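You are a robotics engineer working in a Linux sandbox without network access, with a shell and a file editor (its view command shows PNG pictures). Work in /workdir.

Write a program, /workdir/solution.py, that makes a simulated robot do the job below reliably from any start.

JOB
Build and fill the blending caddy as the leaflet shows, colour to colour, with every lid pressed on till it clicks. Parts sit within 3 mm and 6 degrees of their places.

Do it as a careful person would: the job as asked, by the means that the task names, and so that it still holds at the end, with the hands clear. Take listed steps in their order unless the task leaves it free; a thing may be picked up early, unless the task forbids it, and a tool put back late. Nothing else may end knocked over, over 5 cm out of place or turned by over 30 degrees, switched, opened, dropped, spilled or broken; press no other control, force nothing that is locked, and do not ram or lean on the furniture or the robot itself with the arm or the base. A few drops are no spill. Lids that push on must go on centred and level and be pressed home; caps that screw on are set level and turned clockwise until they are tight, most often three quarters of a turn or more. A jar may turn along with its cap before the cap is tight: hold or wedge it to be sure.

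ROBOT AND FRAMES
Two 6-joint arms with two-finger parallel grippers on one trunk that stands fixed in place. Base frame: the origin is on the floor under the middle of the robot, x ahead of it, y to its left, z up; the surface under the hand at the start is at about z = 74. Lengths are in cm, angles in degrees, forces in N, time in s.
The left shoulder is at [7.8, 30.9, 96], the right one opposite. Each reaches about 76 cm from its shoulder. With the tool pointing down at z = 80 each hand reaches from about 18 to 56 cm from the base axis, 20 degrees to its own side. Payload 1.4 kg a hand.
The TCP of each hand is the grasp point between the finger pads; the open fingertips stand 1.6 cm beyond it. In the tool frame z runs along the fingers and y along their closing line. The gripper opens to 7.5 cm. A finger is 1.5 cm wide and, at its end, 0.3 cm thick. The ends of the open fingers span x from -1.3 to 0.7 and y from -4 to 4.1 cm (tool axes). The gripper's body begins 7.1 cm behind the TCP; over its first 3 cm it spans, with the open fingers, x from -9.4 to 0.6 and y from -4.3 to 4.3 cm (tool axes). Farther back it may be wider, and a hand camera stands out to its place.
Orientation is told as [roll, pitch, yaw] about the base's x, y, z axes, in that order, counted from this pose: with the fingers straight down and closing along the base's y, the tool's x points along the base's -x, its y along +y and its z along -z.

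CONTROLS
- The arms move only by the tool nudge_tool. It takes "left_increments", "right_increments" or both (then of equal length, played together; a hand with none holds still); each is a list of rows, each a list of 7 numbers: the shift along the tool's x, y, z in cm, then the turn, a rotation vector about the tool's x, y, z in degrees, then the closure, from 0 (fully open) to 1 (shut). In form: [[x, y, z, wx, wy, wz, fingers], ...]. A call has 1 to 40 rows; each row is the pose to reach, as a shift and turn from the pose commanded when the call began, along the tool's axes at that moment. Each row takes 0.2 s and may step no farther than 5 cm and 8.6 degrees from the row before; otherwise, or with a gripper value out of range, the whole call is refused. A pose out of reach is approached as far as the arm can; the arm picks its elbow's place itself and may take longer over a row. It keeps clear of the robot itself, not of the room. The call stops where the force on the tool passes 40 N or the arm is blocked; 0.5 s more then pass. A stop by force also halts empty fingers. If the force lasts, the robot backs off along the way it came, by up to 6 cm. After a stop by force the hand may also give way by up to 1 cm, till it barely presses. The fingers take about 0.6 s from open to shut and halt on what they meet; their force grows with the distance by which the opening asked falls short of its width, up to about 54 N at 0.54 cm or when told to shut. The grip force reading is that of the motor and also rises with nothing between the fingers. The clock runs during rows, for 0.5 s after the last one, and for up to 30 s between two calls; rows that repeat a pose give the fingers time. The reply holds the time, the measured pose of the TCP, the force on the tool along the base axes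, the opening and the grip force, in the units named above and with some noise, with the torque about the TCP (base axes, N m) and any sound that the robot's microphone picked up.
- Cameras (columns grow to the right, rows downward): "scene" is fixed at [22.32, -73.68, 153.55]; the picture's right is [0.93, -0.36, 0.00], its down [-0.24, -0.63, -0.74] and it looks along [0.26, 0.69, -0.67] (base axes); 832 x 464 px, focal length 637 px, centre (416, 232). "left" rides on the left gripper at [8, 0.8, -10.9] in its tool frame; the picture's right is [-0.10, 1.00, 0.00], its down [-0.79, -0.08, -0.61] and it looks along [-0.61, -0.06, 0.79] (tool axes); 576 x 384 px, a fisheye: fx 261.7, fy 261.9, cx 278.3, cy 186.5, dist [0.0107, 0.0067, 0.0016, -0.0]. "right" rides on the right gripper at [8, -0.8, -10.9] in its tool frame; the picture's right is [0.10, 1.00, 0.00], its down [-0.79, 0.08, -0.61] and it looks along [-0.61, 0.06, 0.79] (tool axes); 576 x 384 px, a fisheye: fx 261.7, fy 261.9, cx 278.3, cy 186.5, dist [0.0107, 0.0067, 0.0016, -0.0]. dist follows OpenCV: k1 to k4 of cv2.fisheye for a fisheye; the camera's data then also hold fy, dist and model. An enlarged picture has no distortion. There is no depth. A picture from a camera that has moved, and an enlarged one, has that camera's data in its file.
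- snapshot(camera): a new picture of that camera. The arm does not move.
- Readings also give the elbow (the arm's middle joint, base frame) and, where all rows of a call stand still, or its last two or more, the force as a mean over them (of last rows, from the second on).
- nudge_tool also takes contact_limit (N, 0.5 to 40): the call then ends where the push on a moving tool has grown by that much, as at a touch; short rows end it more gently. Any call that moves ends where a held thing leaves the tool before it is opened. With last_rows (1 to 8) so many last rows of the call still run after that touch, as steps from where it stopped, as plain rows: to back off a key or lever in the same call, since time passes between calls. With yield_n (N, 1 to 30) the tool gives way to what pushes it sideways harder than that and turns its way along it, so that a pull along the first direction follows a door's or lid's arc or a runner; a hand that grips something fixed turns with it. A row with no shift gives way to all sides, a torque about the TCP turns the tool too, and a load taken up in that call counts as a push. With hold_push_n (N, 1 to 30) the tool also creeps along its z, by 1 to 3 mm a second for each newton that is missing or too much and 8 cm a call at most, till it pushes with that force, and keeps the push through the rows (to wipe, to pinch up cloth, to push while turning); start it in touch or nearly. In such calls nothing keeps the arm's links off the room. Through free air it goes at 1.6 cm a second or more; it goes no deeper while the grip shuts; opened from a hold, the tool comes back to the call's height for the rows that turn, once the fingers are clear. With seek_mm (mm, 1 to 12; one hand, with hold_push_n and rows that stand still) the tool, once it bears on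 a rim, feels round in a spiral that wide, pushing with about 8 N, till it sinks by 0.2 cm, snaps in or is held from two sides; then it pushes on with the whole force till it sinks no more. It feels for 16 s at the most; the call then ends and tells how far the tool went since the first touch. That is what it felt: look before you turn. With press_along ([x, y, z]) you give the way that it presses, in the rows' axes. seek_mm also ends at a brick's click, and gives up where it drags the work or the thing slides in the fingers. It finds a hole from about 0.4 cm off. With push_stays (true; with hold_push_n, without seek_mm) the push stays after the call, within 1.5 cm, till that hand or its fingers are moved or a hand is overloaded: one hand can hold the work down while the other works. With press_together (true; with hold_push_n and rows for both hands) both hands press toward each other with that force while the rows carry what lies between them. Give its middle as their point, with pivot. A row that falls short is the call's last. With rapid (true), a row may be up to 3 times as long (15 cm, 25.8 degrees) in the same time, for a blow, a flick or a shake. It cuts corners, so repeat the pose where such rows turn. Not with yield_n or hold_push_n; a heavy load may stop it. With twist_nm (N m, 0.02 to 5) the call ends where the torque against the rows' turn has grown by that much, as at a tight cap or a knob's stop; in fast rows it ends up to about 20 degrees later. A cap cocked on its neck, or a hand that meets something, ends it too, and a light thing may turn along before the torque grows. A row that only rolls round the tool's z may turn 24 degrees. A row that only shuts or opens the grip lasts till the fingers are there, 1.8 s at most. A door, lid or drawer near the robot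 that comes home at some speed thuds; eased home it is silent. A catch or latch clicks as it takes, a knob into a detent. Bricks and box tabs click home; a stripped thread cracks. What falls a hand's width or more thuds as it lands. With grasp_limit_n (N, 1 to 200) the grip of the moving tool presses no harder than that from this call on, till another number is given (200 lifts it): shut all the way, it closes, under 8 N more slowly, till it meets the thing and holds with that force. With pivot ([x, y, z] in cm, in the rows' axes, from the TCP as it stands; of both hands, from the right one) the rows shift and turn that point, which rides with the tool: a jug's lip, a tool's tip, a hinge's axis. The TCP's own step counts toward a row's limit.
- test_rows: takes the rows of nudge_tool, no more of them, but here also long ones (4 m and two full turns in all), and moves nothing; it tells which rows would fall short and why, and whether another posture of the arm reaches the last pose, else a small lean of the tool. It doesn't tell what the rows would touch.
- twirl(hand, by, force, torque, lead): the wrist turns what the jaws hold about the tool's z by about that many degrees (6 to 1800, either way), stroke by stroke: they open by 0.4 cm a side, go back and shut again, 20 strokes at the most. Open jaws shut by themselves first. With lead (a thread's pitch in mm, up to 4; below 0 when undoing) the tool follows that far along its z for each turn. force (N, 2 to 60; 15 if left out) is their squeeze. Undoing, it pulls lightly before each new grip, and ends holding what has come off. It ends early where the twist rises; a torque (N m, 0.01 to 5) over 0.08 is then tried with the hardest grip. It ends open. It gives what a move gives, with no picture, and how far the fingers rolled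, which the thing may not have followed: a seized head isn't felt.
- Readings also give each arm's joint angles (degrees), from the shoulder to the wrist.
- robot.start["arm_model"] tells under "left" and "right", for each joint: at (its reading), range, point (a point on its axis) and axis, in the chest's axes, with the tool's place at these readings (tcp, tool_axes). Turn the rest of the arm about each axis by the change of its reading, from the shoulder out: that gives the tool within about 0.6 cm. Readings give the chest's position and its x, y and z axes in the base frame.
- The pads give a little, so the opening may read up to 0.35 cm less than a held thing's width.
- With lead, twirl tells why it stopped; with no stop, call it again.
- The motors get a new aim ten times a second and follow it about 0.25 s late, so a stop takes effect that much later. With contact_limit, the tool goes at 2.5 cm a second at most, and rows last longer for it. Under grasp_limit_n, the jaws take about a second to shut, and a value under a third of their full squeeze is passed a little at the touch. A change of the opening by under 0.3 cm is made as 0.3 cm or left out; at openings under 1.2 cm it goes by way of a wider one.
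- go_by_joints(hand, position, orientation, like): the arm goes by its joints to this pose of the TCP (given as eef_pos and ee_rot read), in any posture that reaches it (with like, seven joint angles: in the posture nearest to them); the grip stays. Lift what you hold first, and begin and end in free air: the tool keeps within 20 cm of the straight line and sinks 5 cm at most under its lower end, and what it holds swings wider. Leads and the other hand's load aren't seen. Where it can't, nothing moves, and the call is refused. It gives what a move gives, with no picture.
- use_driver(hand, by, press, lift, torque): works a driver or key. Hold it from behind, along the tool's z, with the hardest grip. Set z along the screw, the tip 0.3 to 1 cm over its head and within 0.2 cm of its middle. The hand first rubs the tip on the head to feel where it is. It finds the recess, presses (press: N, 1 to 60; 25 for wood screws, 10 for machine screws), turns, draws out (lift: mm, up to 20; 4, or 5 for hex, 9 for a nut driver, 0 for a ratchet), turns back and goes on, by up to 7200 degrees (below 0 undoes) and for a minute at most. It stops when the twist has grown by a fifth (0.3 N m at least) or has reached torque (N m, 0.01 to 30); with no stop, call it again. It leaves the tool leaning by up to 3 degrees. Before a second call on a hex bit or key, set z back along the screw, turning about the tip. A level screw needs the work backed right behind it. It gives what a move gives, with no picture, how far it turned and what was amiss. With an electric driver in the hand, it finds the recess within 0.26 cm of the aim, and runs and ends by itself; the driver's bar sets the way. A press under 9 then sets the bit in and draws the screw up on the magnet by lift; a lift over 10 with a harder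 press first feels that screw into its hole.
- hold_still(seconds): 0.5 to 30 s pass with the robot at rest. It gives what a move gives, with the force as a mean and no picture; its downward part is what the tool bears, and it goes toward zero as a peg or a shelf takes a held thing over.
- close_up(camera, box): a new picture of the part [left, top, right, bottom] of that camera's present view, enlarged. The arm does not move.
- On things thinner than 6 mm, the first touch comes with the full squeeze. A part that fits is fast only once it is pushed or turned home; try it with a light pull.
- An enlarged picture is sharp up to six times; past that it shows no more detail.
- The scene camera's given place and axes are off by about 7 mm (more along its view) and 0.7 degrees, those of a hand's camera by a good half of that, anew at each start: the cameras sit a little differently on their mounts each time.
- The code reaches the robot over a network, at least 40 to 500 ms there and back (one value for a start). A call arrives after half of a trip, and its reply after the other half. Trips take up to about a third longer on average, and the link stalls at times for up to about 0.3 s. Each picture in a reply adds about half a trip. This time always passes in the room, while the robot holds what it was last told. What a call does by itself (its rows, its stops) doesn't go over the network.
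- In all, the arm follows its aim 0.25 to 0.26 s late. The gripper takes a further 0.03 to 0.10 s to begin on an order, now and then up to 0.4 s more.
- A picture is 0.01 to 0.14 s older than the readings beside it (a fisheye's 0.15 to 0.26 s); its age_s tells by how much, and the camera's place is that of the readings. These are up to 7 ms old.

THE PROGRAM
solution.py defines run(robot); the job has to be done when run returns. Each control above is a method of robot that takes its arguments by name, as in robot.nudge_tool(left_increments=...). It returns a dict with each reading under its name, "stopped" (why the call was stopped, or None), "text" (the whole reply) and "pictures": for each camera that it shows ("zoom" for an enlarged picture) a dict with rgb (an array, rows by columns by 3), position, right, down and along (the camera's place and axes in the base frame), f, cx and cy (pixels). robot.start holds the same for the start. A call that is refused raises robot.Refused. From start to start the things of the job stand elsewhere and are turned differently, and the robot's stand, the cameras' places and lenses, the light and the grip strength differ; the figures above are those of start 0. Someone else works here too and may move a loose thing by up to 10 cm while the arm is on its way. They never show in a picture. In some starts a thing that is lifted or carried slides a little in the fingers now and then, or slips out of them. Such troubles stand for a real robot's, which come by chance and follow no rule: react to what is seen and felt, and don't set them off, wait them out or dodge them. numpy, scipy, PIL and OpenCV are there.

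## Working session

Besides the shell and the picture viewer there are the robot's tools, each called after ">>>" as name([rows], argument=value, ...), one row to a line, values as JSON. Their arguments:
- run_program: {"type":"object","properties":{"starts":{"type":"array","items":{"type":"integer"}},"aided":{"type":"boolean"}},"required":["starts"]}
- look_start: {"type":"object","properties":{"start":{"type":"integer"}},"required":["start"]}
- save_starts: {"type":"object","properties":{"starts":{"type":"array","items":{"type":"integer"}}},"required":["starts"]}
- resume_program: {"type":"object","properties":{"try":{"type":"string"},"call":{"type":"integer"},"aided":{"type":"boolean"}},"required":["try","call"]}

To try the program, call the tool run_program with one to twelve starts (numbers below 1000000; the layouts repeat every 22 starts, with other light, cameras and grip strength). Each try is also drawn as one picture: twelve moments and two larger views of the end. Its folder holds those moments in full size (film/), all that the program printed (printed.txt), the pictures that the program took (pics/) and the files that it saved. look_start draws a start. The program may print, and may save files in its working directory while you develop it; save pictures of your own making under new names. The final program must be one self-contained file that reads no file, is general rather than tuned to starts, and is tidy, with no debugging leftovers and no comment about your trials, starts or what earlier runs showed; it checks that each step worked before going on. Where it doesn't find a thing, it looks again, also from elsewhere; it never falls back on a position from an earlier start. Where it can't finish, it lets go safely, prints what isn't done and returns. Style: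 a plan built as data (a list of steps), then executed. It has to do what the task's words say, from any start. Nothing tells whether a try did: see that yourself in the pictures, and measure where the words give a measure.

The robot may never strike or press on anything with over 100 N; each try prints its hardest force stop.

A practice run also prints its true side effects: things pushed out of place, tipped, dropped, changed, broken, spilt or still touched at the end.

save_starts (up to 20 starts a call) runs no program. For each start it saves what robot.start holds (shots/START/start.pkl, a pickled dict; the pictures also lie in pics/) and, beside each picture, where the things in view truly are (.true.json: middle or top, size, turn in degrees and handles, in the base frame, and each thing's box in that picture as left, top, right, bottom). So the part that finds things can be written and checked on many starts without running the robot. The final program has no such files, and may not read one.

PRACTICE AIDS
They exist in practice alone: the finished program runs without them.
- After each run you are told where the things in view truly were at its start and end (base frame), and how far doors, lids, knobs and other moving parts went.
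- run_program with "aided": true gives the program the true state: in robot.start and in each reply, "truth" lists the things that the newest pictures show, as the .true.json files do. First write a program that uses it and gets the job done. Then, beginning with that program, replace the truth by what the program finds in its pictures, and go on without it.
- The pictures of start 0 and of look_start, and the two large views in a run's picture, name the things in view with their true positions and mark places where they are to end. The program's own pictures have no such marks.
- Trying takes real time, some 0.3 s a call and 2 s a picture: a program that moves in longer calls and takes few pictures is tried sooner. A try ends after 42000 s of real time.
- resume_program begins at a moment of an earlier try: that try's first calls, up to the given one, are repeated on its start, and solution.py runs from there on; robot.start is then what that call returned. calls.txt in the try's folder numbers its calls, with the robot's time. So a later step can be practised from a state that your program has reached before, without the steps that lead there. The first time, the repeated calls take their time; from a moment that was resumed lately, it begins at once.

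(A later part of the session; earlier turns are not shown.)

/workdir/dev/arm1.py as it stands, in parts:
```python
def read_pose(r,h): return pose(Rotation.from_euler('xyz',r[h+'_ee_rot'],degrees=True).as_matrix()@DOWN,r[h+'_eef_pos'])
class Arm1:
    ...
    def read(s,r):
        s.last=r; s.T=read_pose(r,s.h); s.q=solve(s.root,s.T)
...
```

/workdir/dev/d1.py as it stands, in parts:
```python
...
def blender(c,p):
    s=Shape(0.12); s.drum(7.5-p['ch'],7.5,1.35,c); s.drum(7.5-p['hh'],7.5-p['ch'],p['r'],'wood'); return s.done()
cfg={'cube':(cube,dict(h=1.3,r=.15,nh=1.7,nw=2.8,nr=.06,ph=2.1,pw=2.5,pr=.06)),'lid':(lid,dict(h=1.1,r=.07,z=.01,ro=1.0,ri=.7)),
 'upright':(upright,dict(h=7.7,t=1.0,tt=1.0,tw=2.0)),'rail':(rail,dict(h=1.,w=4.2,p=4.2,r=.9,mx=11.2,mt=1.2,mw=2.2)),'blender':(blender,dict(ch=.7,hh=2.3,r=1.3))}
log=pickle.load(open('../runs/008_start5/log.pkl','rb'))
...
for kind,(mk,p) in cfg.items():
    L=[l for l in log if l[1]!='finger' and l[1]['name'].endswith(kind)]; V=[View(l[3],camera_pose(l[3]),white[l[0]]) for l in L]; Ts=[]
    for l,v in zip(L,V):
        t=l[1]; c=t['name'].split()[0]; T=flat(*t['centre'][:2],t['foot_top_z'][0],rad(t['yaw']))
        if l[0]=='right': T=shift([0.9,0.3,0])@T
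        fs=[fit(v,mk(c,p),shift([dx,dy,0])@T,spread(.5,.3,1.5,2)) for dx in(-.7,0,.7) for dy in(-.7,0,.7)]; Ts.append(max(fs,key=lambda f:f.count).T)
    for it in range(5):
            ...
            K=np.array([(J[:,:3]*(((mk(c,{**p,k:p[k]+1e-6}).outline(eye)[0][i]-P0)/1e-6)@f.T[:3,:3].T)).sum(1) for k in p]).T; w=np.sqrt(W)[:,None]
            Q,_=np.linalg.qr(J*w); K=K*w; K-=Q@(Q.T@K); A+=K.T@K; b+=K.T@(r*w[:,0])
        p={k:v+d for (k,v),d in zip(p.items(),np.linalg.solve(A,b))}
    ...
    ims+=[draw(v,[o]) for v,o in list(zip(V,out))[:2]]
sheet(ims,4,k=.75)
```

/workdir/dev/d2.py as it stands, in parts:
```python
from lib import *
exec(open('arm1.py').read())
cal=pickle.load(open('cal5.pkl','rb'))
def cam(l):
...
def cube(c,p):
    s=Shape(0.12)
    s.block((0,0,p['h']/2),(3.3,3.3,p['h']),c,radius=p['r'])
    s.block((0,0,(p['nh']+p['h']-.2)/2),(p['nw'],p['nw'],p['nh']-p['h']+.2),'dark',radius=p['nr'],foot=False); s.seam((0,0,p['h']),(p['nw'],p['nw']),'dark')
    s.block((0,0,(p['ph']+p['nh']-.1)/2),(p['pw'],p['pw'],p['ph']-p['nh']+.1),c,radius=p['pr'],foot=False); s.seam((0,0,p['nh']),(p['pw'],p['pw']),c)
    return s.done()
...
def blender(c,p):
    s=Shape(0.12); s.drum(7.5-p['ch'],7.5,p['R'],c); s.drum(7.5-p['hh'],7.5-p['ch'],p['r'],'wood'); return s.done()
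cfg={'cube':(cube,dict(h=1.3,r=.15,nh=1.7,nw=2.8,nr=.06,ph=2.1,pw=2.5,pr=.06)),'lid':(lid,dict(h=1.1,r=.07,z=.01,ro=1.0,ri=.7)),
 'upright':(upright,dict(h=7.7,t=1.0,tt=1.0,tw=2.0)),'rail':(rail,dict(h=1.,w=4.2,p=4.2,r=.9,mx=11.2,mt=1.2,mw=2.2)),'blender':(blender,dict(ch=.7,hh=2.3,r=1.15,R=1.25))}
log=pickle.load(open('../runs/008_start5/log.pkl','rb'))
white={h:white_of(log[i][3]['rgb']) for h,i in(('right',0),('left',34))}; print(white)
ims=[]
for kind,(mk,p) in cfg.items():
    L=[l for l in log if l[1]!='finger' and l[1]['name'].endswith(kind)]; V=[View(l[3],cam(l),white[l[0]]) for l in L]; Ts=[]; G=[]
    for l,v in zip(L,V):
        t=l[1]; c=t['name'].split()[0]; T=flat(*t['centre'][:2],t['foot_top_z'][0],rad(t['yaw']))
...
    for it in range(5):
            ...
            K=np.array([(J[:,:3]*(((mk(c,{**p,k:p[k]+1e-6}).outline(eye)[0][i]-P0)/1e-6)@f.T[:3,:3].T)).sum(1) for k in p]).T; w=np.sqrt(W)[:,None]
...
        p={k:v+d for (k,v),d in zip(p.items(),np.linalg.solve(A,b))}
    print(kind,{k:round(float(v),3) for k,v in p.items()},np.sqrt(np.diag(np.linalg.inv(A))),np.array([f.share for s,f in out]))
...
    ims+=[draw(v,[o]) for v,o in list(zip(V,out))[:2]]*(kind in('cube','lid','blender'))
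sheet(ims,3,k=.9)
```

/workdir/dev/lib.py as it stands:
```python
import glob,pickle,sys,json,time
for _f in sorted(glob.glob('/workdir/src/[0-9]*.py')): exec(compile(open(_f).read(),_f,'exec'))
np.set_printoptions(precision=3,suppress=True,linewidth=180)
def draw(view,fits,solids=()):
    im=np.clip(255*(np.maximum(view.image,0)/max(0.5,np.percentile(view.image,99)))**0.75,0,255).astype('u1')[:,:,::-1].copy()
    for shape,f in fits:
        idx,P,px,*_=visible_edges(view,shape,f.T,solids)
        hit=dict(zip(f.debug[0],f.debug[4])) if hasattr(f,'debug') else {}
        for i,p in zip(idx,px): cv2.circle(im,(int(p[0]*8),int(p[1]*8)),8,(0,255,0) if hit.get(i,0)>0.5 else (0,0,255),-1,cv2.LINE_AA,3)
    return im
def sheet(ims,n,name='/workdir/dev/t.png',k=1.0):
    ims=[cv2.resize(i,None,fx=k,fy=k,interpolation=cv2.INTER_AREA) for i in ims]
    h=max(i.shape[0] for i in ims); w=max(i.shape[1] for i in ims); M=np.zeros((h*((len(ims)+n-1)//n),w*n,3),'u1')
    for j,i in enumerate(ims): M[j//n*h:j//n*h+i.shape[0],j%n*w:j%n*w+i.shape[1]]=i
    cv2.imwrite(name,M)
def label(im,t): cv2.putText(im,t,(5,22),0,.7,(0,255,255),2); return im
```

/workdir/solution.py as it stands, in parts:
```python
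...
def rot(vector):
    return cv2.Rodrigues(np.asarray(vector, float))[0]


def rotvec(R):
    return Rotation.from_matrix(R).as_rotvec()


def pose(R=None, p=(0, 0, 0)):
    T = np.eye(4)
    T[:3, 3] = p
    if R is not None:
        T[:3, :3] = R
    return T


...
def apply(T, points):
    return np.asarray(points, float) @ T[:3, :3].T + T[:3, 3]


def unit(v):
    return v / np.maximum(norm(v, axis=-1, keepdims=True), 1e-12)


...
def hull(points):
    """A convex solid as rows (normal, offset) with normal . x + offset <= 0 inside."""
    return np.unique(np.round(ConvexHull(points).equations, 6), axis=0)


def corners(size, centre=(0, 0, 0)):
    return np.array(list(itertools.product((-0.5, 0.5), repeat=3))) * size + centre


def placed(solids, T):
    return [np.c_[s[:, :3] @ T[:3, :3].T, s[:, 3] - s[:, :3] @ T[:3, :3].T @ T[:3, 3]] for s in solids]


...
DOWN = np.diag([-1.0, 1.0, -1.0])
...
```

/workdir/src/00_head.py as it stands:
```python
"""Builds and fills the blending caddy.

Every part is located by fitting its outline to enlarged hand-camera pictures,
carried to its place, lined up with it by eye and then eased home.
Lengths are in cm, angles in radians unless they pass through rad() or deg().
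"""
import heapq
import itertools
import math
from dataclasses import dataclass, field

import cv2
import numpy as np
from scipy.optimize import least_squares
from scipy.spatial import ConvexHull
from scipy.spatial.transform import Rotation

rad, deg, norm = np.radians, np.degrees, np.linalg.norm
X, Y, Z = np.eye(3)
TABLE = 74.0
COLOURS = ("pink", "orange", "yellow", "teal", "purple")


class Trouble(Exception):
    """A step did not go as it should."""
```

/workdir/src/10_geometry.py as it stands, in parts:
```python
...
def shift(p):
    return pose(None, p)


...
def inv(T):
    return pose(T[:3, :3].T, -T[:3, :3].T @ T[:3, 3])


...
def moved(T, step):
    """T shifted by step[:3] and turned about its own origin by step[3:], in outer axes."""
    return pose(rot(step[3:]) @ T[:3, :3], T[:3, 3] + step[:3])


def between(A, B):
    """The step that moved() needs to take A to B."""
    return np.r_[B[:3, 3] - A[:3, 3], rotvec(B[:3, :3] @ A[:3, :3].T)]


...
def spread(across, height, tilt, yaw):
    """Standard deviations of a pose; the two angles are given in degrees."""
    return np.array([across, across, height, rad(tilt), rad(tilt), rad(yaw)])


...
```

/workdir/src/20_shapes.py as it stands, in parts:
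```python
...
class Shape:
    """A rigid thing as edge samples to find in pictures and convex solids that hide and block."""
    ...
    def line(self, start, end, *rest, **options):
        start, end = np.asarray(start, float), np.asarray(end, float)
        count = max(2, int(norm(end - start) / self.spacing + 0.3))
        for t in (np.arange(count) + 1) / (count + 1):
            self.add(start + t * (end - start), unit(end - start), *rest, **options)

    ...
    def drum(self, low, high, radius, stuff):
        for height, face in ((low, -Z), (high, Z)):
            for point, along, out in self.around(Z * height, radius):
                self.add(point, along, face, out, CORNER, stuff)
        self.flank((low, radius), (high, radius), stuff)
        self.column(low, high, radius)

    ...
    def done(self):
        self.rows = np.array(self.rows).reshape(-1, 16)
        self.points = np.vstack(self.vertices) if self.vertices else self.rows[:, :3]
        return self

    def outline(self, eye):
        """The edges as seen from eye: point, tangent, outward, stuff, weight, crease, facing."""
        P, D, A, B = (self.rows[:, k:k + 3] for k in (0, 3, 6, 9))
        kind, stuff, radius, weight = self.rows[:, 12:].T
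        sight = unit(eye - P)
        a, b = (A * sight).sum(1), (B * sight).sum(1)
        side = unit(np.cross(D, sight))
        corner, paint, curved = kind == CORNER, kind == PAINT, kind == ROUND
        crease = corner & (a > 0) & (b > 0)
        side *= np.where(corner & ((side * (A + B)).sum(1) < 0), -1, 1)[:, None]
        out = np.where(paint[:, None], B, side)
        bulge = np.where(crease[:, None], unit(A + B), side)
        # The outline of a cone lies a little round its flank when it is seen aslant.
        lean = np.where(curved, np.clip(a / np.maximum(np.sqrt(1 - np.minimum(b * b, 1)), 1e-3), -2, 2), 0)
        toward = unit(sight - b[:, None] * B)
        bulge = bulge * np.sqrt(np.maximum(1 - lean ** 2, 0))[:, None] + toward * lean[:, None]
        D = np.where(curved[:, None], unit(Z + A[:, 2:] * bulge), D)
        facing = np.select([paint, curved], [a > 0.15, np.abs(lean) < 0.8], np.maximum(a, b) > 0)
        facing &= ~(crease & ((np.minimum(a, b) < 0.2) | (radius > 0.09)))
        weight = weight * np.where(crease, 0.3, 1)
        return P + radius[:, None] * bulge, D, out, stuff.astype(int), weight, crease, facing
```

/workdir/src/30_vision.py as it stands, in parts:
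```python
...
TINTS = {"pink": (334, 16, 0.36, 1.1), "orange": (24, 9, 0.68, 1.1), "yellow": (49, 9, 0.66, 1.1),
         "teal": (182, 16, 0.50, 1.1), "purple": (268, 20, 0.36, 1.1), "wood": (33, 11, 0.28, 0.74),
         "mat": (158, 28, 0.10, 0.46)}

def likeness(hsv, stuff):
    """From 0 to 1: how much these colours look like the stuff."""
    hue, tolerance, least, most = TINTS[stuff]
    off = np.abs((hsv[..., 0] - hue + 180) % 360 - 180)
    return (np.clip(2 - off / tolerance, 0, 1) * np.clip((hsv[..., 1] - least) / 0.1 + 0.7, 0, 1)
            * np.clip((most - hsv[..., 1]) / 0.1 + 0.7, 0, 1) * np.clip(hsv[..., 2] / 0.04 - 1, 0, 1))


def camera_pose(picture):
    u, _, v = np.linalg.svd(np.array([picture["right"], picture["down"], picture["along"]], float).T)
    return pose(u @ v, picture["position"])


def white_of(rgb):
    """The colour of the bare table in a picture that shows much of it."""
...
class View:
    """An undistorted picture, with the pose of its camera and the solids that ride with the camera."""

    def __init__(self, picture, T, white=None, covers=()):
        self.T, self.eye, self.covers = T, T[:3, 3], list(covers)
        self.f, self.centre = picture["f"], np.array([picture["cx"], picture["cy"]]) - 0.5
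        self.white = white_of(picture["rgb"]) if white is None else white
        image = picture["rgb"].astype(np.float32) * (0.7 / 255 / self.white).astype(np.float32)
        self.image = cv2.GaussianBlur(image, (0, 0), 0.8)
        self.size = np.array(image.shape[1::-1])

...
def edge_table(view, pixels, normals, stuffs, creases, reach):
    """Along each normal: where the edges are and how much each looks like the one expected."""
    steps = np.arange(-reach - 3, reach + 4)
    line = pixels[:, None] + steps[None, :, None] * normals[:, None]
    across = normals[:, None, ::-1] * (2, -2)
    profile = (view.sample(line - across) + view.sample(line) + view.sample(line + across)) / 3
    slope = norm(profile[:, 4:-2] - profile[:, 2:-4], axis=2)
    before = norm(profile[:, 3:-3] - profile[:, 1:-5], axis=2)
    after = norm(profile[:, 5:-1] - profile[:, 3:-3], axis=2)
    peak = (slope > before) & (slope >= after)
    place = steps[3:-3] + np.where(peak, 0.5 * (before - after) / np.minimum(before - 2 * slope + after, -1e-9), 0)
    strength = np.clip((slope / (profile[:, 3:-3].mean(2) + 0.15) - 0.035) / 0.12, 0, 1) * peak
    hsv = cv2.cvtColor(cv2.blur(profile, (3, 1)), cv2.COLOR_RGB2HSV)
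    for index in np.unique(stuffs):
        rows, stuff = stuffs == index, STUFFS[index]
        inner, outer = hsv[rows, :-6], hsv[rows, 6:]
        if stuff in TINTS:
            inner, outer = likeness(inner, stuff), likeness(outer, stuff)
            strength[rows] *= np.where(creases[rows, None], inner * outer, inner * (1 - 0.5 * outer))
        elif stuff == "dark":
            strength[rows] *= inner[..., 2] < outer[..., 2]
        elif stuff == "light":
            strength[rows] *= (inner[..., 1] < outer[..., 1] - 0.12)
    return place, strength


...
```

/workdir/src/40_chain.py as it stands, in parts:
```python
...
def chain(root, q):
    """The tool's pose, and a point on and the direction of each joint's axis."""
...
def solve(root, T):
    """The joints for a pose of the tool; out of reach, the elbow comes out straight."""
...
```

```bash
cd /workdir/dev; python - <<'E'
s=open('d1.py').read()
s=s.replace("from lib import *","from lib import *\nexec(open('arm1.py').read())\ncal=pickle.load(open('cal5.pkl','rb'))\ndef cam(l):\n    h=l[0]; root=np.array([6,30 if h=='left' else -30,96.]); T=read_pose(l[2],h); return chain(root,solve(root,T)+cal[h][:6])[0]@moved(inv(T)@camera_pose(l[3]),cal[h][6:])")
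s=s.replace("View(l[3],camera_pose(l[3]),white[l[0]])","View(l[3],cam(l),white[l[0]])")
s=s.replace("        if l[0]=='right': T=shift([0.9,0.3,0])@T\n","        if kind=='lid': print(t) if l is L[0] else 0\n")
s=s.replace("fs=[fit(v,mk(c,p),shift([dx,dy,0])@T,spread(.5,.3,1.5,2)) for dx in(-.7,0,.7) for dy in(-.7,0,.7)]; Ts.append(max(fs,key=lambda f:f.count).T)","Ts.append(fit(v,mk(c,p),T,spread(.3,.2,4 if kind=='lid' else .5,2)).T); G.append(T)")
s=s.replace("Ts=[]\n","Ts=[]; G=[]\n")
s=s.replace("s.drum(7.5-p['ch'],7.5,1.35,c)","s.drum(7.5-p['ch'],7.5,p['R'],c)").replace("dict(ch=.7,hh=2.3,r=1.3)","dict(ch=.7,hh=2.3,r=1.15,R=1.25)")
s=s.replace("Q,_=np.linalg.qr(J*w); K=K*w; K-=Q@(Q.T@K); A+=K.T@K; b+=K.T@(r*w[:,0])","sg=spread(.15,.15,5 if kind=='lid' else .4,5); Q,_=np.linalg.qr(np.vstack([J*w,np.diag(1/sg)])); K=np.vstack([K*w,np.zeros((6,n))]); K-=Q@(Q.T@K); A+=K.T@K; b+=K.T@np.r_[r*w[:,0],between(f.T,G[j])/sg]")
s=s.replace("    ims+=","    print('   offsets',np.mean([between(g,f.T) for g,(s,f) in zip(G,out)],0),np.std([between(g,f.T) for g,(s,f) in zip(G,out)],0))\n    ims+=").replace("[:2]]","[:2]]*(kind in('cube','lid','blender'))").replace("sheet(ims,4,k=.75)","sheet(ims,3,k=.9)")
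open('d2.py','w').write(s)
E
python d2.py
```

```text
{'right': array([0.467, 0.456, 0.432], dtype=float32), 'left': array([0.446, 0.432, 0.4  ], dtype=float32)}
cube {'h': 1.494, 'r': 0.288, 'nh': 1.873, 'nw': 2.713, 'nr': 0.136, 'ph': 2.219, 'pw': 2.375, 'pr': 0.042} [0.013 0.014 0.012 0.004 0.014 0.013 0.004 0.012] [0.916 0.843 0.828 0.89  0.886 0.857 0.865 0.953 0.873 0.804 0.702 0.658 0.557 0.63  0.796 0.823]
   offsets [-0.156  0.235 -0.068  0.015  0.007 -0.002] [0.175 0.111 0.219 0.03  0.016 0.006]
{'name': 'orange lid', 'centre': [42.5, 27.9, 75.4], 'size': [3.3, 3.3, 1.1], 'yaw': 84.0, 'tilt': 0, 'foot_top_z': [74.9, 76.0]}
lid {'h': 1.081, 'r': 0.072, 'z': 0.041, 'ro': 1.05, 'ri': 0.739} [0.027 0.016 0.01  0.002 0.001] [0.883 0.581 0.894 0.961 0.872 0.814 0.692 0.691]
   offsets [-0.153  0.234 -0.022  0.016 -0.     0.   ] [0.119 0.11  0.049 0.028 0.006 0.003]
upright {'h': 7.577, 't': 0.976, 'tt': 0.965, 'tw': 1.973} [0.015 0.006 0.007 0.01 ] [0.993 0.872 0.748 0.89  0.821 0.829 0.967 0.968]
   offsets [-0.172  0.077 -0.41  -0.01   0.001 -0.001] [0.188 0.149 0.282 0.007 0.012 0.011]
rail {'h': 0.906, 'w': 4.19, 'p': 4.205, 'r': 0.844, 'mx': 11.211, 'mt': 1.153, 'mw': 2.103} [0.012 0.005 0.003 0.002 0.005 0.007 0.011] [0.986 1.    0.983 0.995 1.    0.884 0.916 0.998]
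   offsets [-0.216 -0.304 -0.476 -0.015  0.009  0.001] [0.112 0.203 0.313 0.003 0.006 0.005]
blender {'ch': 0.599, 'hh': 2.367, 'r': 1.186, 'R': 1.251} [0.009 0.035 0.013 0.004] [0.74  0.72  0.7   0.758 0.873 0.738 0.775 0.704]
   offsets [-0.326  0.4   -0.182 -0.011  0.012  0.005] [0.199 0.295 0.229 0.004 0.005 0.008]
```

View /workdir/dev/t.png

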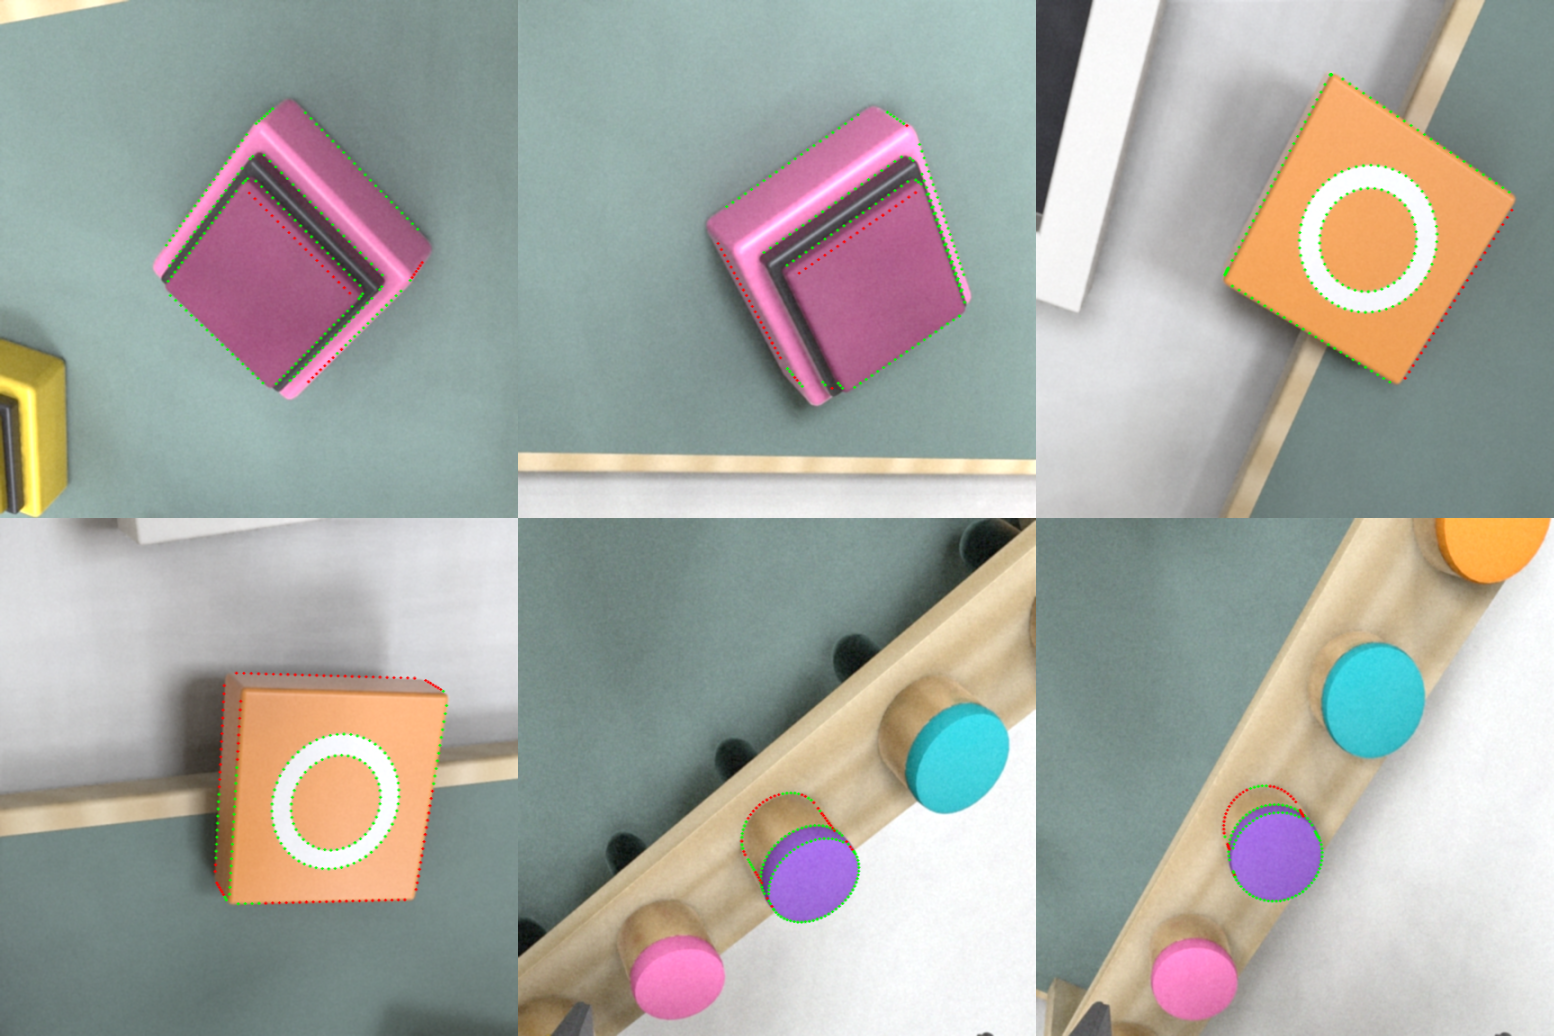

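```bash
cd /workdir; python - <<'E'
s=open('src/20_shapes.py').read()
s=s.replace("(radius > 0.09)","(radius > 0)")
open('src/20_shapes.py','w').write(s)
s=open('src/30_vision.py').read()
s=s.replace('''def likeness(hsv, stuff):
    """From 0 to 1: how much these colours look like the stuff."""
    hue, tolerance, least, most = TINTS[stuff]
''','''def likeness(hsv, stuff, pale=1.0):
    """From 0 to 1: how much these colours look like the stuff, paled by glare or not."""
    hue, tolerance, least, most = TINTS[stuff]
    least *= pale
''')
s=s.replace("inner, outer = likeness(inner, stuff), likeness(outer, stuff)","inner, outer = likeness(inner, stuff, 0.6), likeness(outer, stuff, 0.6)")
open('src/30_vision.py','w').write(s)
s=open('dev/d2.py').read()
s=s.replace("(p['ph']+p['nh']-.1)/2","(2.1+p['nh']-.1)/2").replace("p['ph']-p['nh']+.1","2.1-p['nh']+.1").replace("ph=2.1,","")
s=s.replace("for kind,(mk,p) in cfg.items():","for kind,(mk,p) in list(cfg.items())[:2]:").replace("5 if kind=='lid' else .4,5)","1 if kind=='lid' else 1,5)")
s=s.replace("[:2]]*","[2::(4 if kind=='cube' else 3)]]*")
open('dev/d2.py','w').write(s)
E
cd dev; python d2.py
```

```text
{'right': array([0.467, 0.456, 0.432], dtype=float32), 'left': array([0.446, 0.432, 0.4  ], dtype=float32)}
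cube {'h': 1.304, 'r': 0.17, 'nh': 1.666, 'nw': 2.774, 'nr': 0.072, 'pw': 2.426, 'pr': 0.013} [0.01  0.011 0.01  0.005 0.013 0.005 0.012] [0.59  0.644 0.77  0.564 0.74  0.675 0.926 0.824 0.647 0.687 0.696 0.923 0.622 0.626 0.902 0.646]
   offsets [-0.152  0.205 -0.012  0.002  0.005 -0.004] [0.146 0.115 0.223 0.027 0.03  0.008]
{'name': 'orange lid', 'centre': [42.5, 27.9, 75.4], 'size': [3.3, 3.3, 1.1], 'yaw': 84.0, 'tilt': 0, 'foot_top_z': [74.9, 76.0]}
lid {'h': 1.096, 'r': 0.069, 'z': 0.028, 'ro': 1.054, 'ri': 0.742} [0.012 0.009 0.007 0.002 0.001] [0.888 0.862 1.    0.991 1.    0.839 0.859 0.86 ]
   offsets [-0.148  0.239 -0.05   0.016  0.003 -0.   ] [0.127 0.116 0.041 0.028 0.005 0.003]
```

View /workdir/dev/t.png

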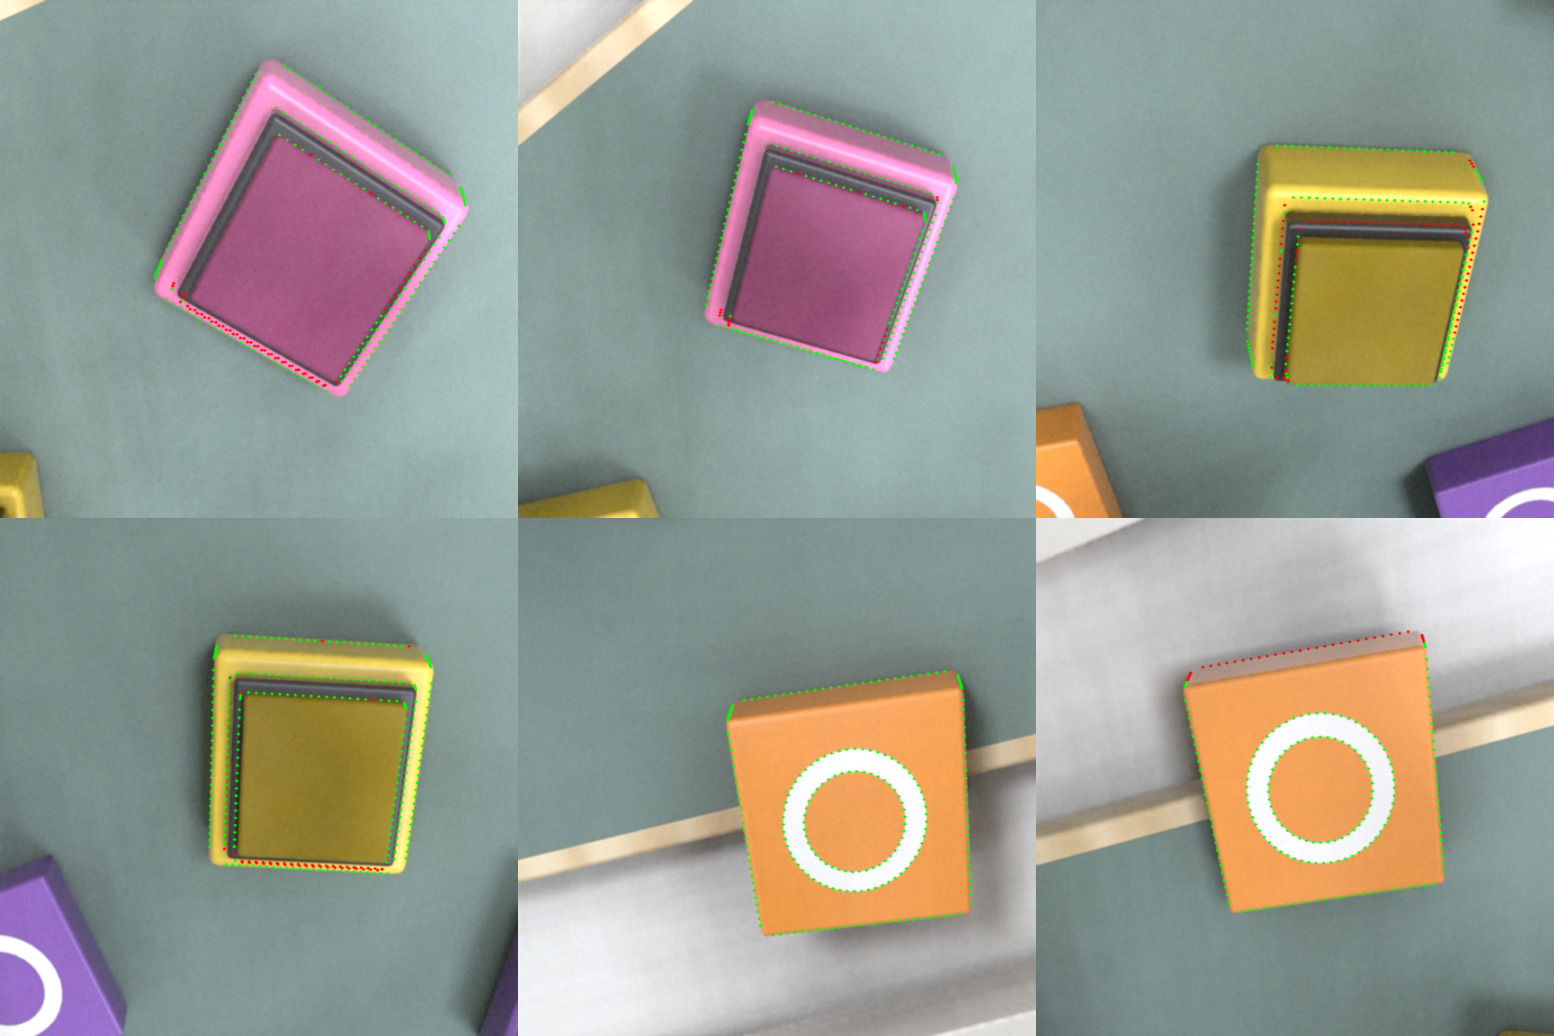

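```bash
cd /workdir/dev; python - <<'E'
s=open('d2.py').read()
s=s.replace("(2.1+p['nh']-.1)/2","(p['ph']+p['nh']-.1)/2").replace("2.1-p['nh']+.1","p['ph']-p['nh']+.1")
s=s.replace("dict(h=1.3,r=.15,nh=1.7,nw=2.8,nr=.06,pw=2.5,pr=.06)","eval(sys.argv[1])").replace("[:2]:","[:1]:").replace("[2::(4 if kind=='cube' else 3)]","[0::3]")
open('d2.py','w').write(s)
E
python d2.py "dict(h=1.3,r=.15,nh=1.7,nw=2.7,nr=.1,ph=2.0,pw=2.4,pr=.06)"; python d2.py "dict(h=1.5,r=.15,nh=1.9,nw=2.7,nr=.1,ph=2.1,pw=2.4,pr=.04)";  python d2.py "dict(h=1.4,r=.15,nh=1.8,nw=2.7,nr=.1,ph=2.1,pw=2.4,pr=.05)"
```

```text
{'right': array([0.467, 0.456, 0.432], dtype=float32), 'left': array([0.446, 0.432, 0.4  ], dtype=float32)}
cube {'h': 1.409, 'r': 0.159, 'nh': 1.813, 'nw': 2.711, 'nr': 0.085, 'ph': 2.088, 'pw': 2.392, 'pr': 0.062} [0.006 0.006 0.007 0.003 0.007 0.008 0.003 0.011] [0.996 0.946 0.964 0.989 0.956 1.    0.992 0.996 0.997 1.    0.986 0.976 0.919 0.949 0.988 1.   ]
   offsets [-0.196  0.202  0.022  0.005  0.008 -0.003] [0.056 0.076 0.072 0.007 0.005 0.004]
{'right': array([0.467, 0.456, 0.432], dtype=float32), 'left': array([0.446, 0.432, 0.4  ], dtype=float32)}
cube {'h': 1.436, 'r': 0.159, 'nh': 1.844, 'nw': 2.712, 'nr': 0.091, 'ph': 2.102, 'pw': 2.395, 'pr': 0.066} [0.008 0.007 0.009 0.003 0.008 0.009 0.003 0.011] [1.    0.864 0.968 0.923 0.944 1.    0.992 0.992 0.966 0.997 0.981 0.972 0.866 0.949 0.988 1.   ]
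   offsets [-0.183  0.203 -0.031  0.004  0.004 -0.003] [0.062 0.081 0.073 0.005 0.005 0.004]
{'right': array([0.467, 0.456, 0.432], dtype=float32), 'left': array([0.446, 0.432, 0.4  ], dtype=float32)}
cube {'h': 1.41, 'r': 0.16, 'nh': 1.812, 'nw': 2.711, 'nr': 0.083, 'ph': 2.09, 'pw': 2.392, 'pr': 0.065} [0.006 0.006 0.007 0.003 0.007 0.008 0.003 0.011] [0.996 0.938 0.964 0.989 0.94  1.    0.992 0.992 0.997 1.    0.986 0.972 0.919 0.91  0.988 1.   ]
   offsets [-0.194  0.201  0.02   0.004  0.007 -0.003] [0.057 0.076 0.072 0.006 0.006 0.004]
```

View /workdir/dev/t.png

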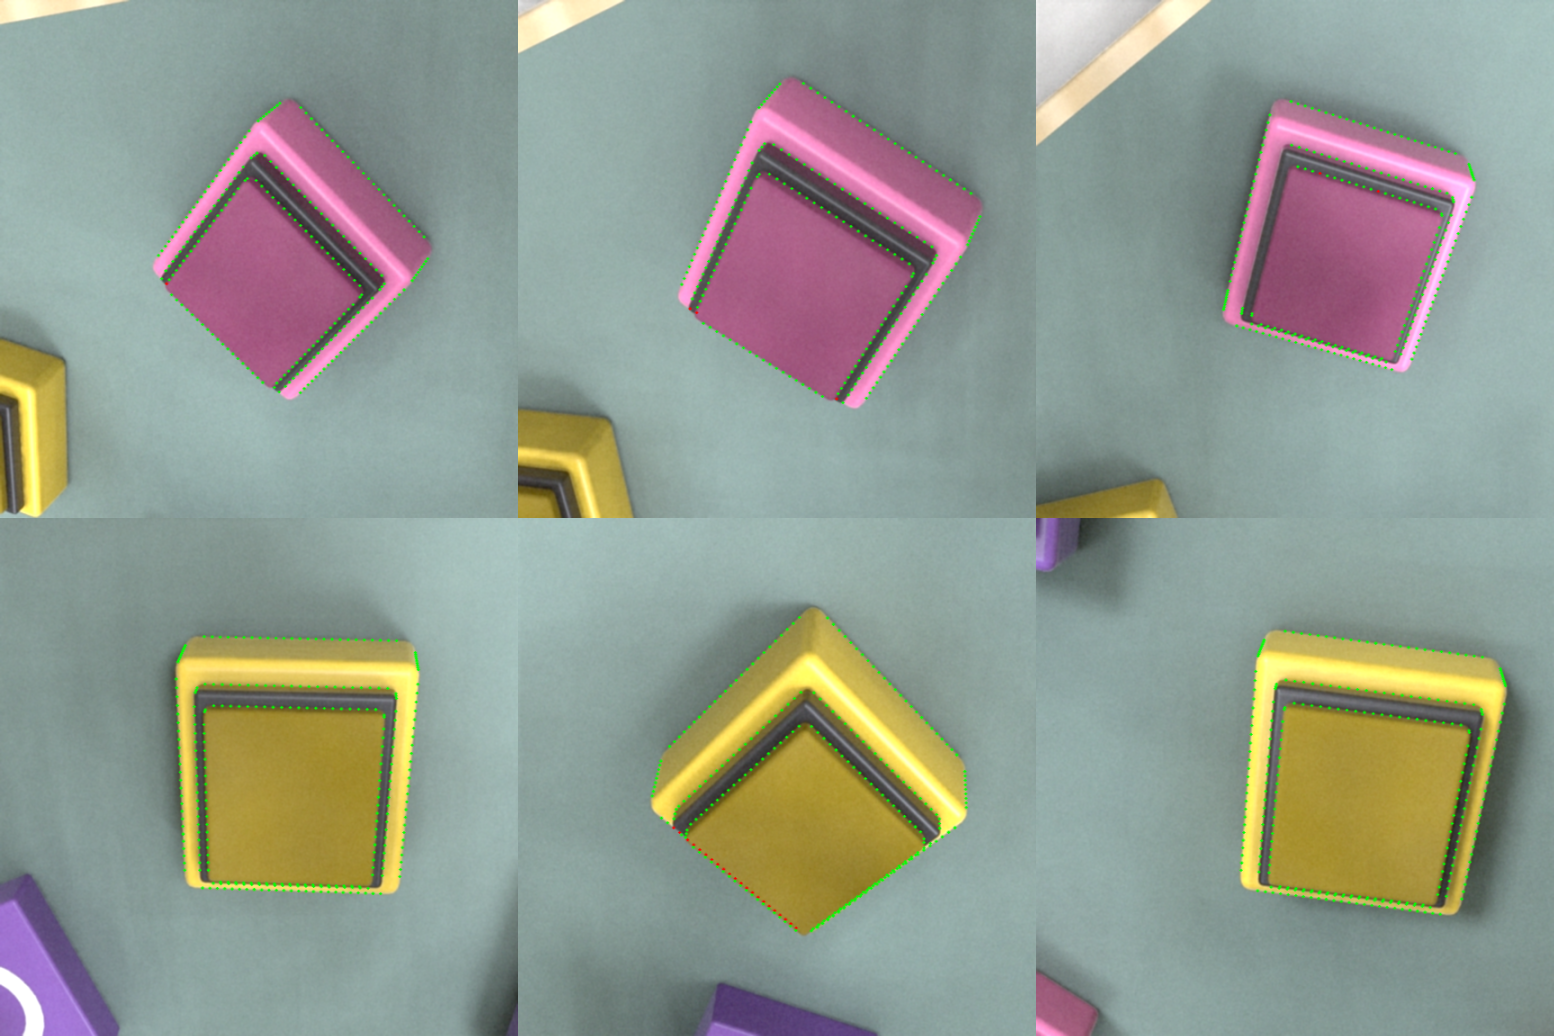

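```bash
cd /workdir; cat > src/45_hand.py <<'E'
# ---------------------------------------------------------------- the hand

OPEN = 7.5
# Cuts through a finger: z, back x, front x, thickness.
FINGER = ((1.6, -0.55, 0.65, 0.25), (-1.2, -3.1, 0.65, 0.72), (-3.4, -5.0, 0.65, 1.6), (-5.3, -9.4, 0.65, 2.35),
          (-6.9, -9.4, 0.65, 2.35))
TRUNK = corners((30, 70, 30), (0, 0, 69.5))


def skin(vertices, spacing):
    """Points on the edges between the vertices of a small convex body."""
    points = [vertices]
    for a, b in itertools.combinations(vertices, 2):
        points.append(np.linspace(a, b, int(norm(b - a) / spacing) + 2)[1:-1])
    return np.vstack(points)


@functools.lru_cache(256)
def hand_at(gap):
    """The hand in the tool's frame: solids that block its camera's view, and points on its surface."""
    cuts = [np.array([(x, gap / 2 + y, z) for x in (back, front) for y in (0, thick)])
            for z, back, front, thick in FINGER]
    pieces = [np.vstack(pair) * (1, side, 1) for pair in zip(cuts, cuts[1:]) for side in (1, -1)]
    pieces += [corners((10.2, 8.8, 3), (-4.4, 0, -7.9)), corners((7.6, 5.8, 12), (-5.4, 0, -15))]
    camera = [corners((3.2, 4.6, 3.2), (8.5, 0, -11.8)), corners((8, 1, 1), (3, 0, -12))]
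    points = [skin(piece, 0.7 if k < 2 else 2.5) for k, piece in enumerate(pieces + camera)]
    return [hull(piece) for piece in pieces], np.unique(np.vstack(points).round(2), axis=0)


def fingers_shape(gap):
    """The outline of the fingers as the hand's own camera sees it."""
    shape, face = Shape(0.15), unit(X - Z)
    edges = (((0.70, 2.06, -4.5), (0.66, 0.80, -1.4), Y), ((0.62, 0.70, -0.8), (0.65, 0.27, 1.45), Y),
             ((-0.52, -0.025, 1.4), (-3.75, 0.12, -2.5), -Y), ((0.6, 0.02, 1.44), (0.6, 0.18, 1.44), Z))
    for mirror in np.array([(1, 1, 1), (1, -1, 1)]):
        for start, end, out in edges:
            shape.line((start + Y * gap / 2) * mirror, (end + Y * gap / 2) * mirror, face, out * mirror,
                       PAINT, "dark", weight=4 if out is Z else 1)
    return shape.done()


E
sed -i 's/^import heapq/import functools/' src/00_head.py
cat > src/50_arm.py <<'E'
# ---------------------------------------------------------------- the arms

REST = rad([35, 0, 100, 70, 0, 0])
STIFFNESS = np.array([400, 400, 450, 27, 27, 27])  # N m per radian


class Arm:
    """One arm with its camera. Poses are true ones: the readings corrected by what the camera has seen."""

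    def __init__(self, robot, side):
        self.robot, self.side = robot, side
        self.sign = 1 if side == "left" else -1
        self.root = np.add(robot.start["arm_model"][side]["point"][0], robot.start["chest position"])
        self.root[2] += robot.start["arm_model"][side]["point"][1][2] - robot.start["arm_model"][side]["point"][0][2]
        self.lens = robot.start["pictures"][side]
        self.offsets, self.mount, self.white = np.zeros(6), np.eye(4), None
        self.closure, self.squeeze, self.heard = 0.0, 200, ""
        self.read(robot.start)
        self.camera = inv(self.as_read) @ camera_pose(self.lens)
        self.aim = self.q.copy()

    def read(self, reply):
        self.reply = reply
        angles = reply[self.side + "_ee_rot"]
        self.as_read = pose(Rotation.from_euler("xyz", angles, degrees=True).as_matrix() @ DOWN,
                            reply[self.side + "_eef_pos"])
        self.q = solve(self.root, self.as_read)
        self.gap = reply[self.side + "_finger_gap"]
        self.force = np.array(reply.get(self.side + "_mean force", reply[self.side + "_wrist_force"]))
        self.torque = np.array(reply[self.side + "_wrist_torque"])

    def pose_at(self, q):
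        return chain(self.root, q + self.offsets)[0]

    @property
    def T(self):
        return self.pose_at(self.q)

    def joints(self, T):
        return solve(self.root, T) - self.offsets

    def posture(self, q):
        """A posture that is told for the left arm, mirrored for the right one."""
        return q * (self.sign, 1, 1, 1, self.sign, self.sign)

    def play(self, path, **options):
        """Sends joint aims, one for each row."""
        for first in range(0, len(path), 40):
            back = inv(chain(self.root, self.aim)[0])
            steps = [back @ chain(self.root, q)[0] for q in path[first:first + 40]]
            rows = [[*map(float, np.r_[S[:3, 3], deg(rotvec(S[:3, :3])), self.closure])] for S in steps]
            try:
                reply = self.robot.nudge_tool(**{self.side + "_increments": rows}, **options)
            except self.robot.Refused as refusal:
                raise Trouble(f"a move was refused: {refusal}") from None
            self.read(reply)
            self.heard += reply["text"]
            self.aim = np.array(path[first:first + 40][-1])
            if reply["stopped"] or "out of reach" in reply["text"]:
                self.aim = self.q.copy()
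                raise Trouble(reply["stopped"] or "a pose is out of reach")

    def ramp(self, start, end, pace):
        """Rows from one posture to another, eased at both ends; pace is the longest step in cm."""
        poses = [chain(self.root, q)[0] for q in np.linspace(start, end, 9)]
        steps = np.array([between(a, b) for a, b in zip(poses, poses[1:])])
        length = 8 * max(norm(steps[:, :3], axis=1).max() / pace, norm(steps[:, 3:], axis=1).max() / rad(7.5))
        speeds = np.minimum(1, 0.4 * (1 + np.minimum(*[np.arange(int(length) + 3)[::k] for k in (1, -1)])))
        return list(start + np.outer(np.cumsum(speeds) / speeds.sum(), end - start))

    def swing(self, postures, pace=3.5, rest=2):
        path = []
        for q in postures:
            path += self.ramp(path[-1] if path else self.aim, q, pace)
        self.play(path + path[-1:] * rest)

    def look(self, points):
        """An enlarged picture from the hand's camera that holds these points."""
        rays = unit(apply(inv(self.T @ self.mount @ self.camera), np.atleast_2d(points)))
        pixels = unit(rays[:, :2]) * np.arccos(rays[:, 2:]) * self.lens["f"] + (self.lens["cx"], self.lens["cy"])
        size = np.array(self.lens["rgb"].shape[1::-1])
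        low, high = np.clip(pixels.min(0), 0, size), np.clip(pixels.max(0), 0, size)
        half = np.clip((high - low).max() / 2 + 8, 48, 170)
        middle = np.clip((low + high) / 2, half, size - half)
        return self.enlarge(np.r_[middle - half, middle + half])

    def enlarge(self, box):
        reply = self.robot.close_up(camera=self.side, box=[int(round(edge)) for edge in box])
        picture = reply["pictures"]["zoom"]
        if self.white is None:
            self.white = white_of(picture["rgb"])
        view = View(picture, self.white)
        view.q, view.gap, view.held_at = self.q.copy(), self.gap, inv(self.as_read) @ camera_pose(picture)
        return self.place(view)

    def place(self, view):
        """Puts the view's camera where the present calibration says that it was."""
        tool = self.pose_at(view.q)
        view.T = tool @ self.mount @ view.held_at
        view.eye, view.covers = view.T[:3, 3], placed(hand_at(round(view.gap, 1))[0], tool)
        return view


E
python - <<'E'
s=open('/workdir/src/30_vision.py').read()
s=s.replace('''    def __init__(self, picture, T, white=None, covers=()):
        self.T, self.eye, self.covers = T, T[:3, 3], list(covers)
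''','''    def __init__(self, picture, white):
        self.T, self.eye, self.covers = camera_pose(picture), np.array(picture["position"]), []
''').replace('''        self.white = white_of(picture["rgb"]) if white is None else white
''','').replace("self.white)","white)")
open('/workdir/src/30_vision.py','w').write(s)
E
cat > dev/exp5.py <<'E'
import pickle
def run(robot):
    A=[Arm(robot,h) for h in('left','right')]; out=[]
    for a in A: a.swing([a.posture(REST)])
    for a in A:
        for q in ([10,-5,98,87,0,0],[15,28,65,75,0,0],[-15,28,65,75,0,0],[-42,28,65,75,0,0],[-40,0,95,86,0,0]):
            a.swing([a.posture(rad(q))],rest=3)
            for box in ([[110,0,446,260]]+([[180,90,376,286]] if q[0]==-40 else [])):
                r=robot.close_up(camera=a.side,box=box); out.append((a.side,{k:v for k,v in a.reply.items() if k!='pictures'},r['pictures']['zoom'],list(r.keys())))
        a.swing([a.posture(REST)])
    pickle.dump((out,robot.start),open('log.pkl','wb'))
    if abs(robot.start['left_eef_pos'][0]-27.92)<.02:
        a=A[0]
        for yaw,lean,y in ((0,0,0),(0,0,15),(0,0,30),(0,0,45),(0,-20,0),(-90,0,0),(-90,0,-10),(60,0,10)):
            for z in (77,82,90):
                T=pose(rot(Z*rad(yaw))@rot(Y*rad(lean))@DOWN,[36,y,z]); T2=shift([-26,0,0])@T; rows=[]
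                for P in (shift([0,0,15])@T,T,T2):
                    D=inv(a.T)@P; rows.append([*map(float,np.r_[D[:3,3],deg(rotvec(D[:3,:3])),0])])
                r=robot.test_rows(left_increments=rows); print(yaw,lean,y,z,r['text'][:230].replace('\n','|'))
E
cat src/*.py dev/exp5.py > solution.py; python -c "import solution; print(solution.hand_at(3.3)[1].shape)"
```

```text
(794, 3)
```

>>> run_program(starts=[0])

```text
start 0: the program ran to its end; ended at 64 s after 50 calls; force stops 0; side effects: none; picture: runs/011_start0/film.png
truly, at the start (base frame, cm): caddy base middle [52.0, 0.7, 75.0], turned -89.0 degrees; pink ink cube middle [50.4, 25.3, 75.9], turned 83.0 degrees; pink mini blender middle [56.5, -30.9, 80.0], turned -90.0 degrees; orange ink cube middle [41.2, 36.4, 75.9], turned 30.0 degrees; orange mini blender middle [56.5, -17.1, 80.0], turned -90.0 degrees; yellow ink cube middle [56.1, 32.3, 75.9], turned -114.0 degrees; yellow mini blender middle [56.5, -35.5, 80.0], turned -90.0 degrees; teal ink cube middle [37.5, 21.4, 75.9], turned -100.0 degrees; teal mini blender middle [56.5, -21.7, 80.0], turned -90.0 degrees; purple ink cube middle [47.5, 37.3, 75.9], turned 176.0 degrees; purple mini blender middle [56.5, -26.3, 80.0], turned -90.0 degrees; wooden upright middle [47.5, -20.3, 79.3], turned -90.0 degrees; wooden upright middle [47.5, -32.3, 79.3], turned -90.0 degrees; tool rail middle [39.2, -26.3, 76.2], turned -90.0 degrees; pink lid middle [52.8, 17.7, 75.4], turned 115.0 degrees; orange lid middle [43.3, 20.4, 75.4], turned 145.0 degrees
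truly, at the end (base frame, cm): caddy base middle [52.0, 0.7, 75.0], turned -89.0 degrees; pink ink cube middle [50.4, 25.3, 75.9], turned 83.0 degrees; pink mini blender middle [56.5, -30.9, 80.0], turned -90.0 degrees; orange ink cube middle [41.2, 36.4, 75.9], turned 30.0 degrees; orange mini blender middle [56.5, -17.1, 80.0], turned -90.0 degrees; yellow ink cube middle [56.1, 32.3, 75.9], turned -114.0 degrees; yellow mini blender middle [56.5, -35.5, 80.0], turned -90.0 degrees; teal ink cube middle [37.5, 21.4, 75.9], turned -100.0 degrees; teal mini blender middle [56.5, -21.7, 80.0], turned -90.0 degrees; purple ink cube middle [47.5, 37.3, 75.9], turned 176.0 degrees; purple mini blender middle [56.5, -26.3, 80.0], turned -90.0 degrees; wooden upright middle [47.5, -20.3, 79.3], turned -90.0 degrees; wooden upright middle [47.5, -32.3, 79.3], turned -90.0 degrees; tool rail middle [39.2, -26.3, 76.2], turned -90.0 degrees; pink lid middle [52.8, 17.7, 75.4], turned 115.0 degrees; orange lid middle [43.3, 20.4, 75.4], turned 145.0 degrees
re reaches the last pose from here)
0 0 45 90 left hand would fall short: row 1 (row 1: joint 4 at its end (1 is at the shoulder); short by 2.8 cm and 10.0 degrees; another posture of the arm reaches the last pose)
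0 -20 0 77 left hand would fall short: row 3 (row 3: the arm would meet the robot's body; short by 20.3 cm and 0.0 degrees; no clear posture reaches the last pose from here)
0 -20 0 82 left hand would fall short: row 3 (row 3: the arm would meet the robot's body; short by 8.7 cm and 0.0 degrees; no clear posture reaches the last pose from here)
0 -20 0 90 left hand would fall short: row 3 (row 3: the arm would meet the robot's body; short by 2.2 cm and 0.0 degrees; no clear posture reaches the last pose from here; it does with the tool turned by [-14.0, 0.0, -5.0] degrees about the
-90 0 0 77 left hand would fall short: row 3 (row 3: the arm would meet the robot's body; short by 12.8 cm and 0.0 degrees; no clear posture reaches the last pose from here)
-90 0 0 82 left hand would fall short: row 1, 3 (row 1: joint 4 at its end (1 is at the shoulder); short by 1.1 cm and 3.0 degrees; no clear posture reaches the last pose from here)
-90 0 0 90 left hand would fall short: row 1, 2 (row 1: joint 4 at its end (1 is at the shoulder); short by 13.2 cm and 35.0 degrees; another posture of the arm reaches the last pose)
-90 0 -10 77 left hand would fall short: row 1, 2, 3 (row 1: joint 4 at its end (1 is at the shoulder); short by 5.7 cm and 12.0 degrees; no clear posture reaches the last pose from here)
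-90 0 -10 82 left hand would fall short: row 1, 2, 3 (row 1: joint 4 at its end (1 is at the shoulder); short by 10.1 cm and 23.0 degrees; no clear posture reaches the last pose from here)
-90 0 -10 90 left hand would fall short: row 1, 2, 3 (row 1: joint 4 at its end (1 is at the shoulder); short by 19.8 cm and 44.0 degrees; another posture of the arm reaches the last pose)
60 0 10 77 left hand would fall short: row 3 (row 3: the arm would meet the robot's body; short by 12.0 cm and 0.0 degrees; no clear posture reaches the last pose from here)
60 0 10 82 left hand would fall short: row 3 (row 3: the arm would meet the robot's body; short by 11.6 cm and 0.0 degrees; no clear posture reaches the last pose from here)
60 0 10 90 left hand would fall short: row 1, 3 (row 1: joint 4 at its end (1 is at the shoulder); short by 8.0 cm and 6.0 degrees; no clear posture reaches the last pose from here; it does with the tool turned by [-13.0, 8.0, 0.0] degrees a
```

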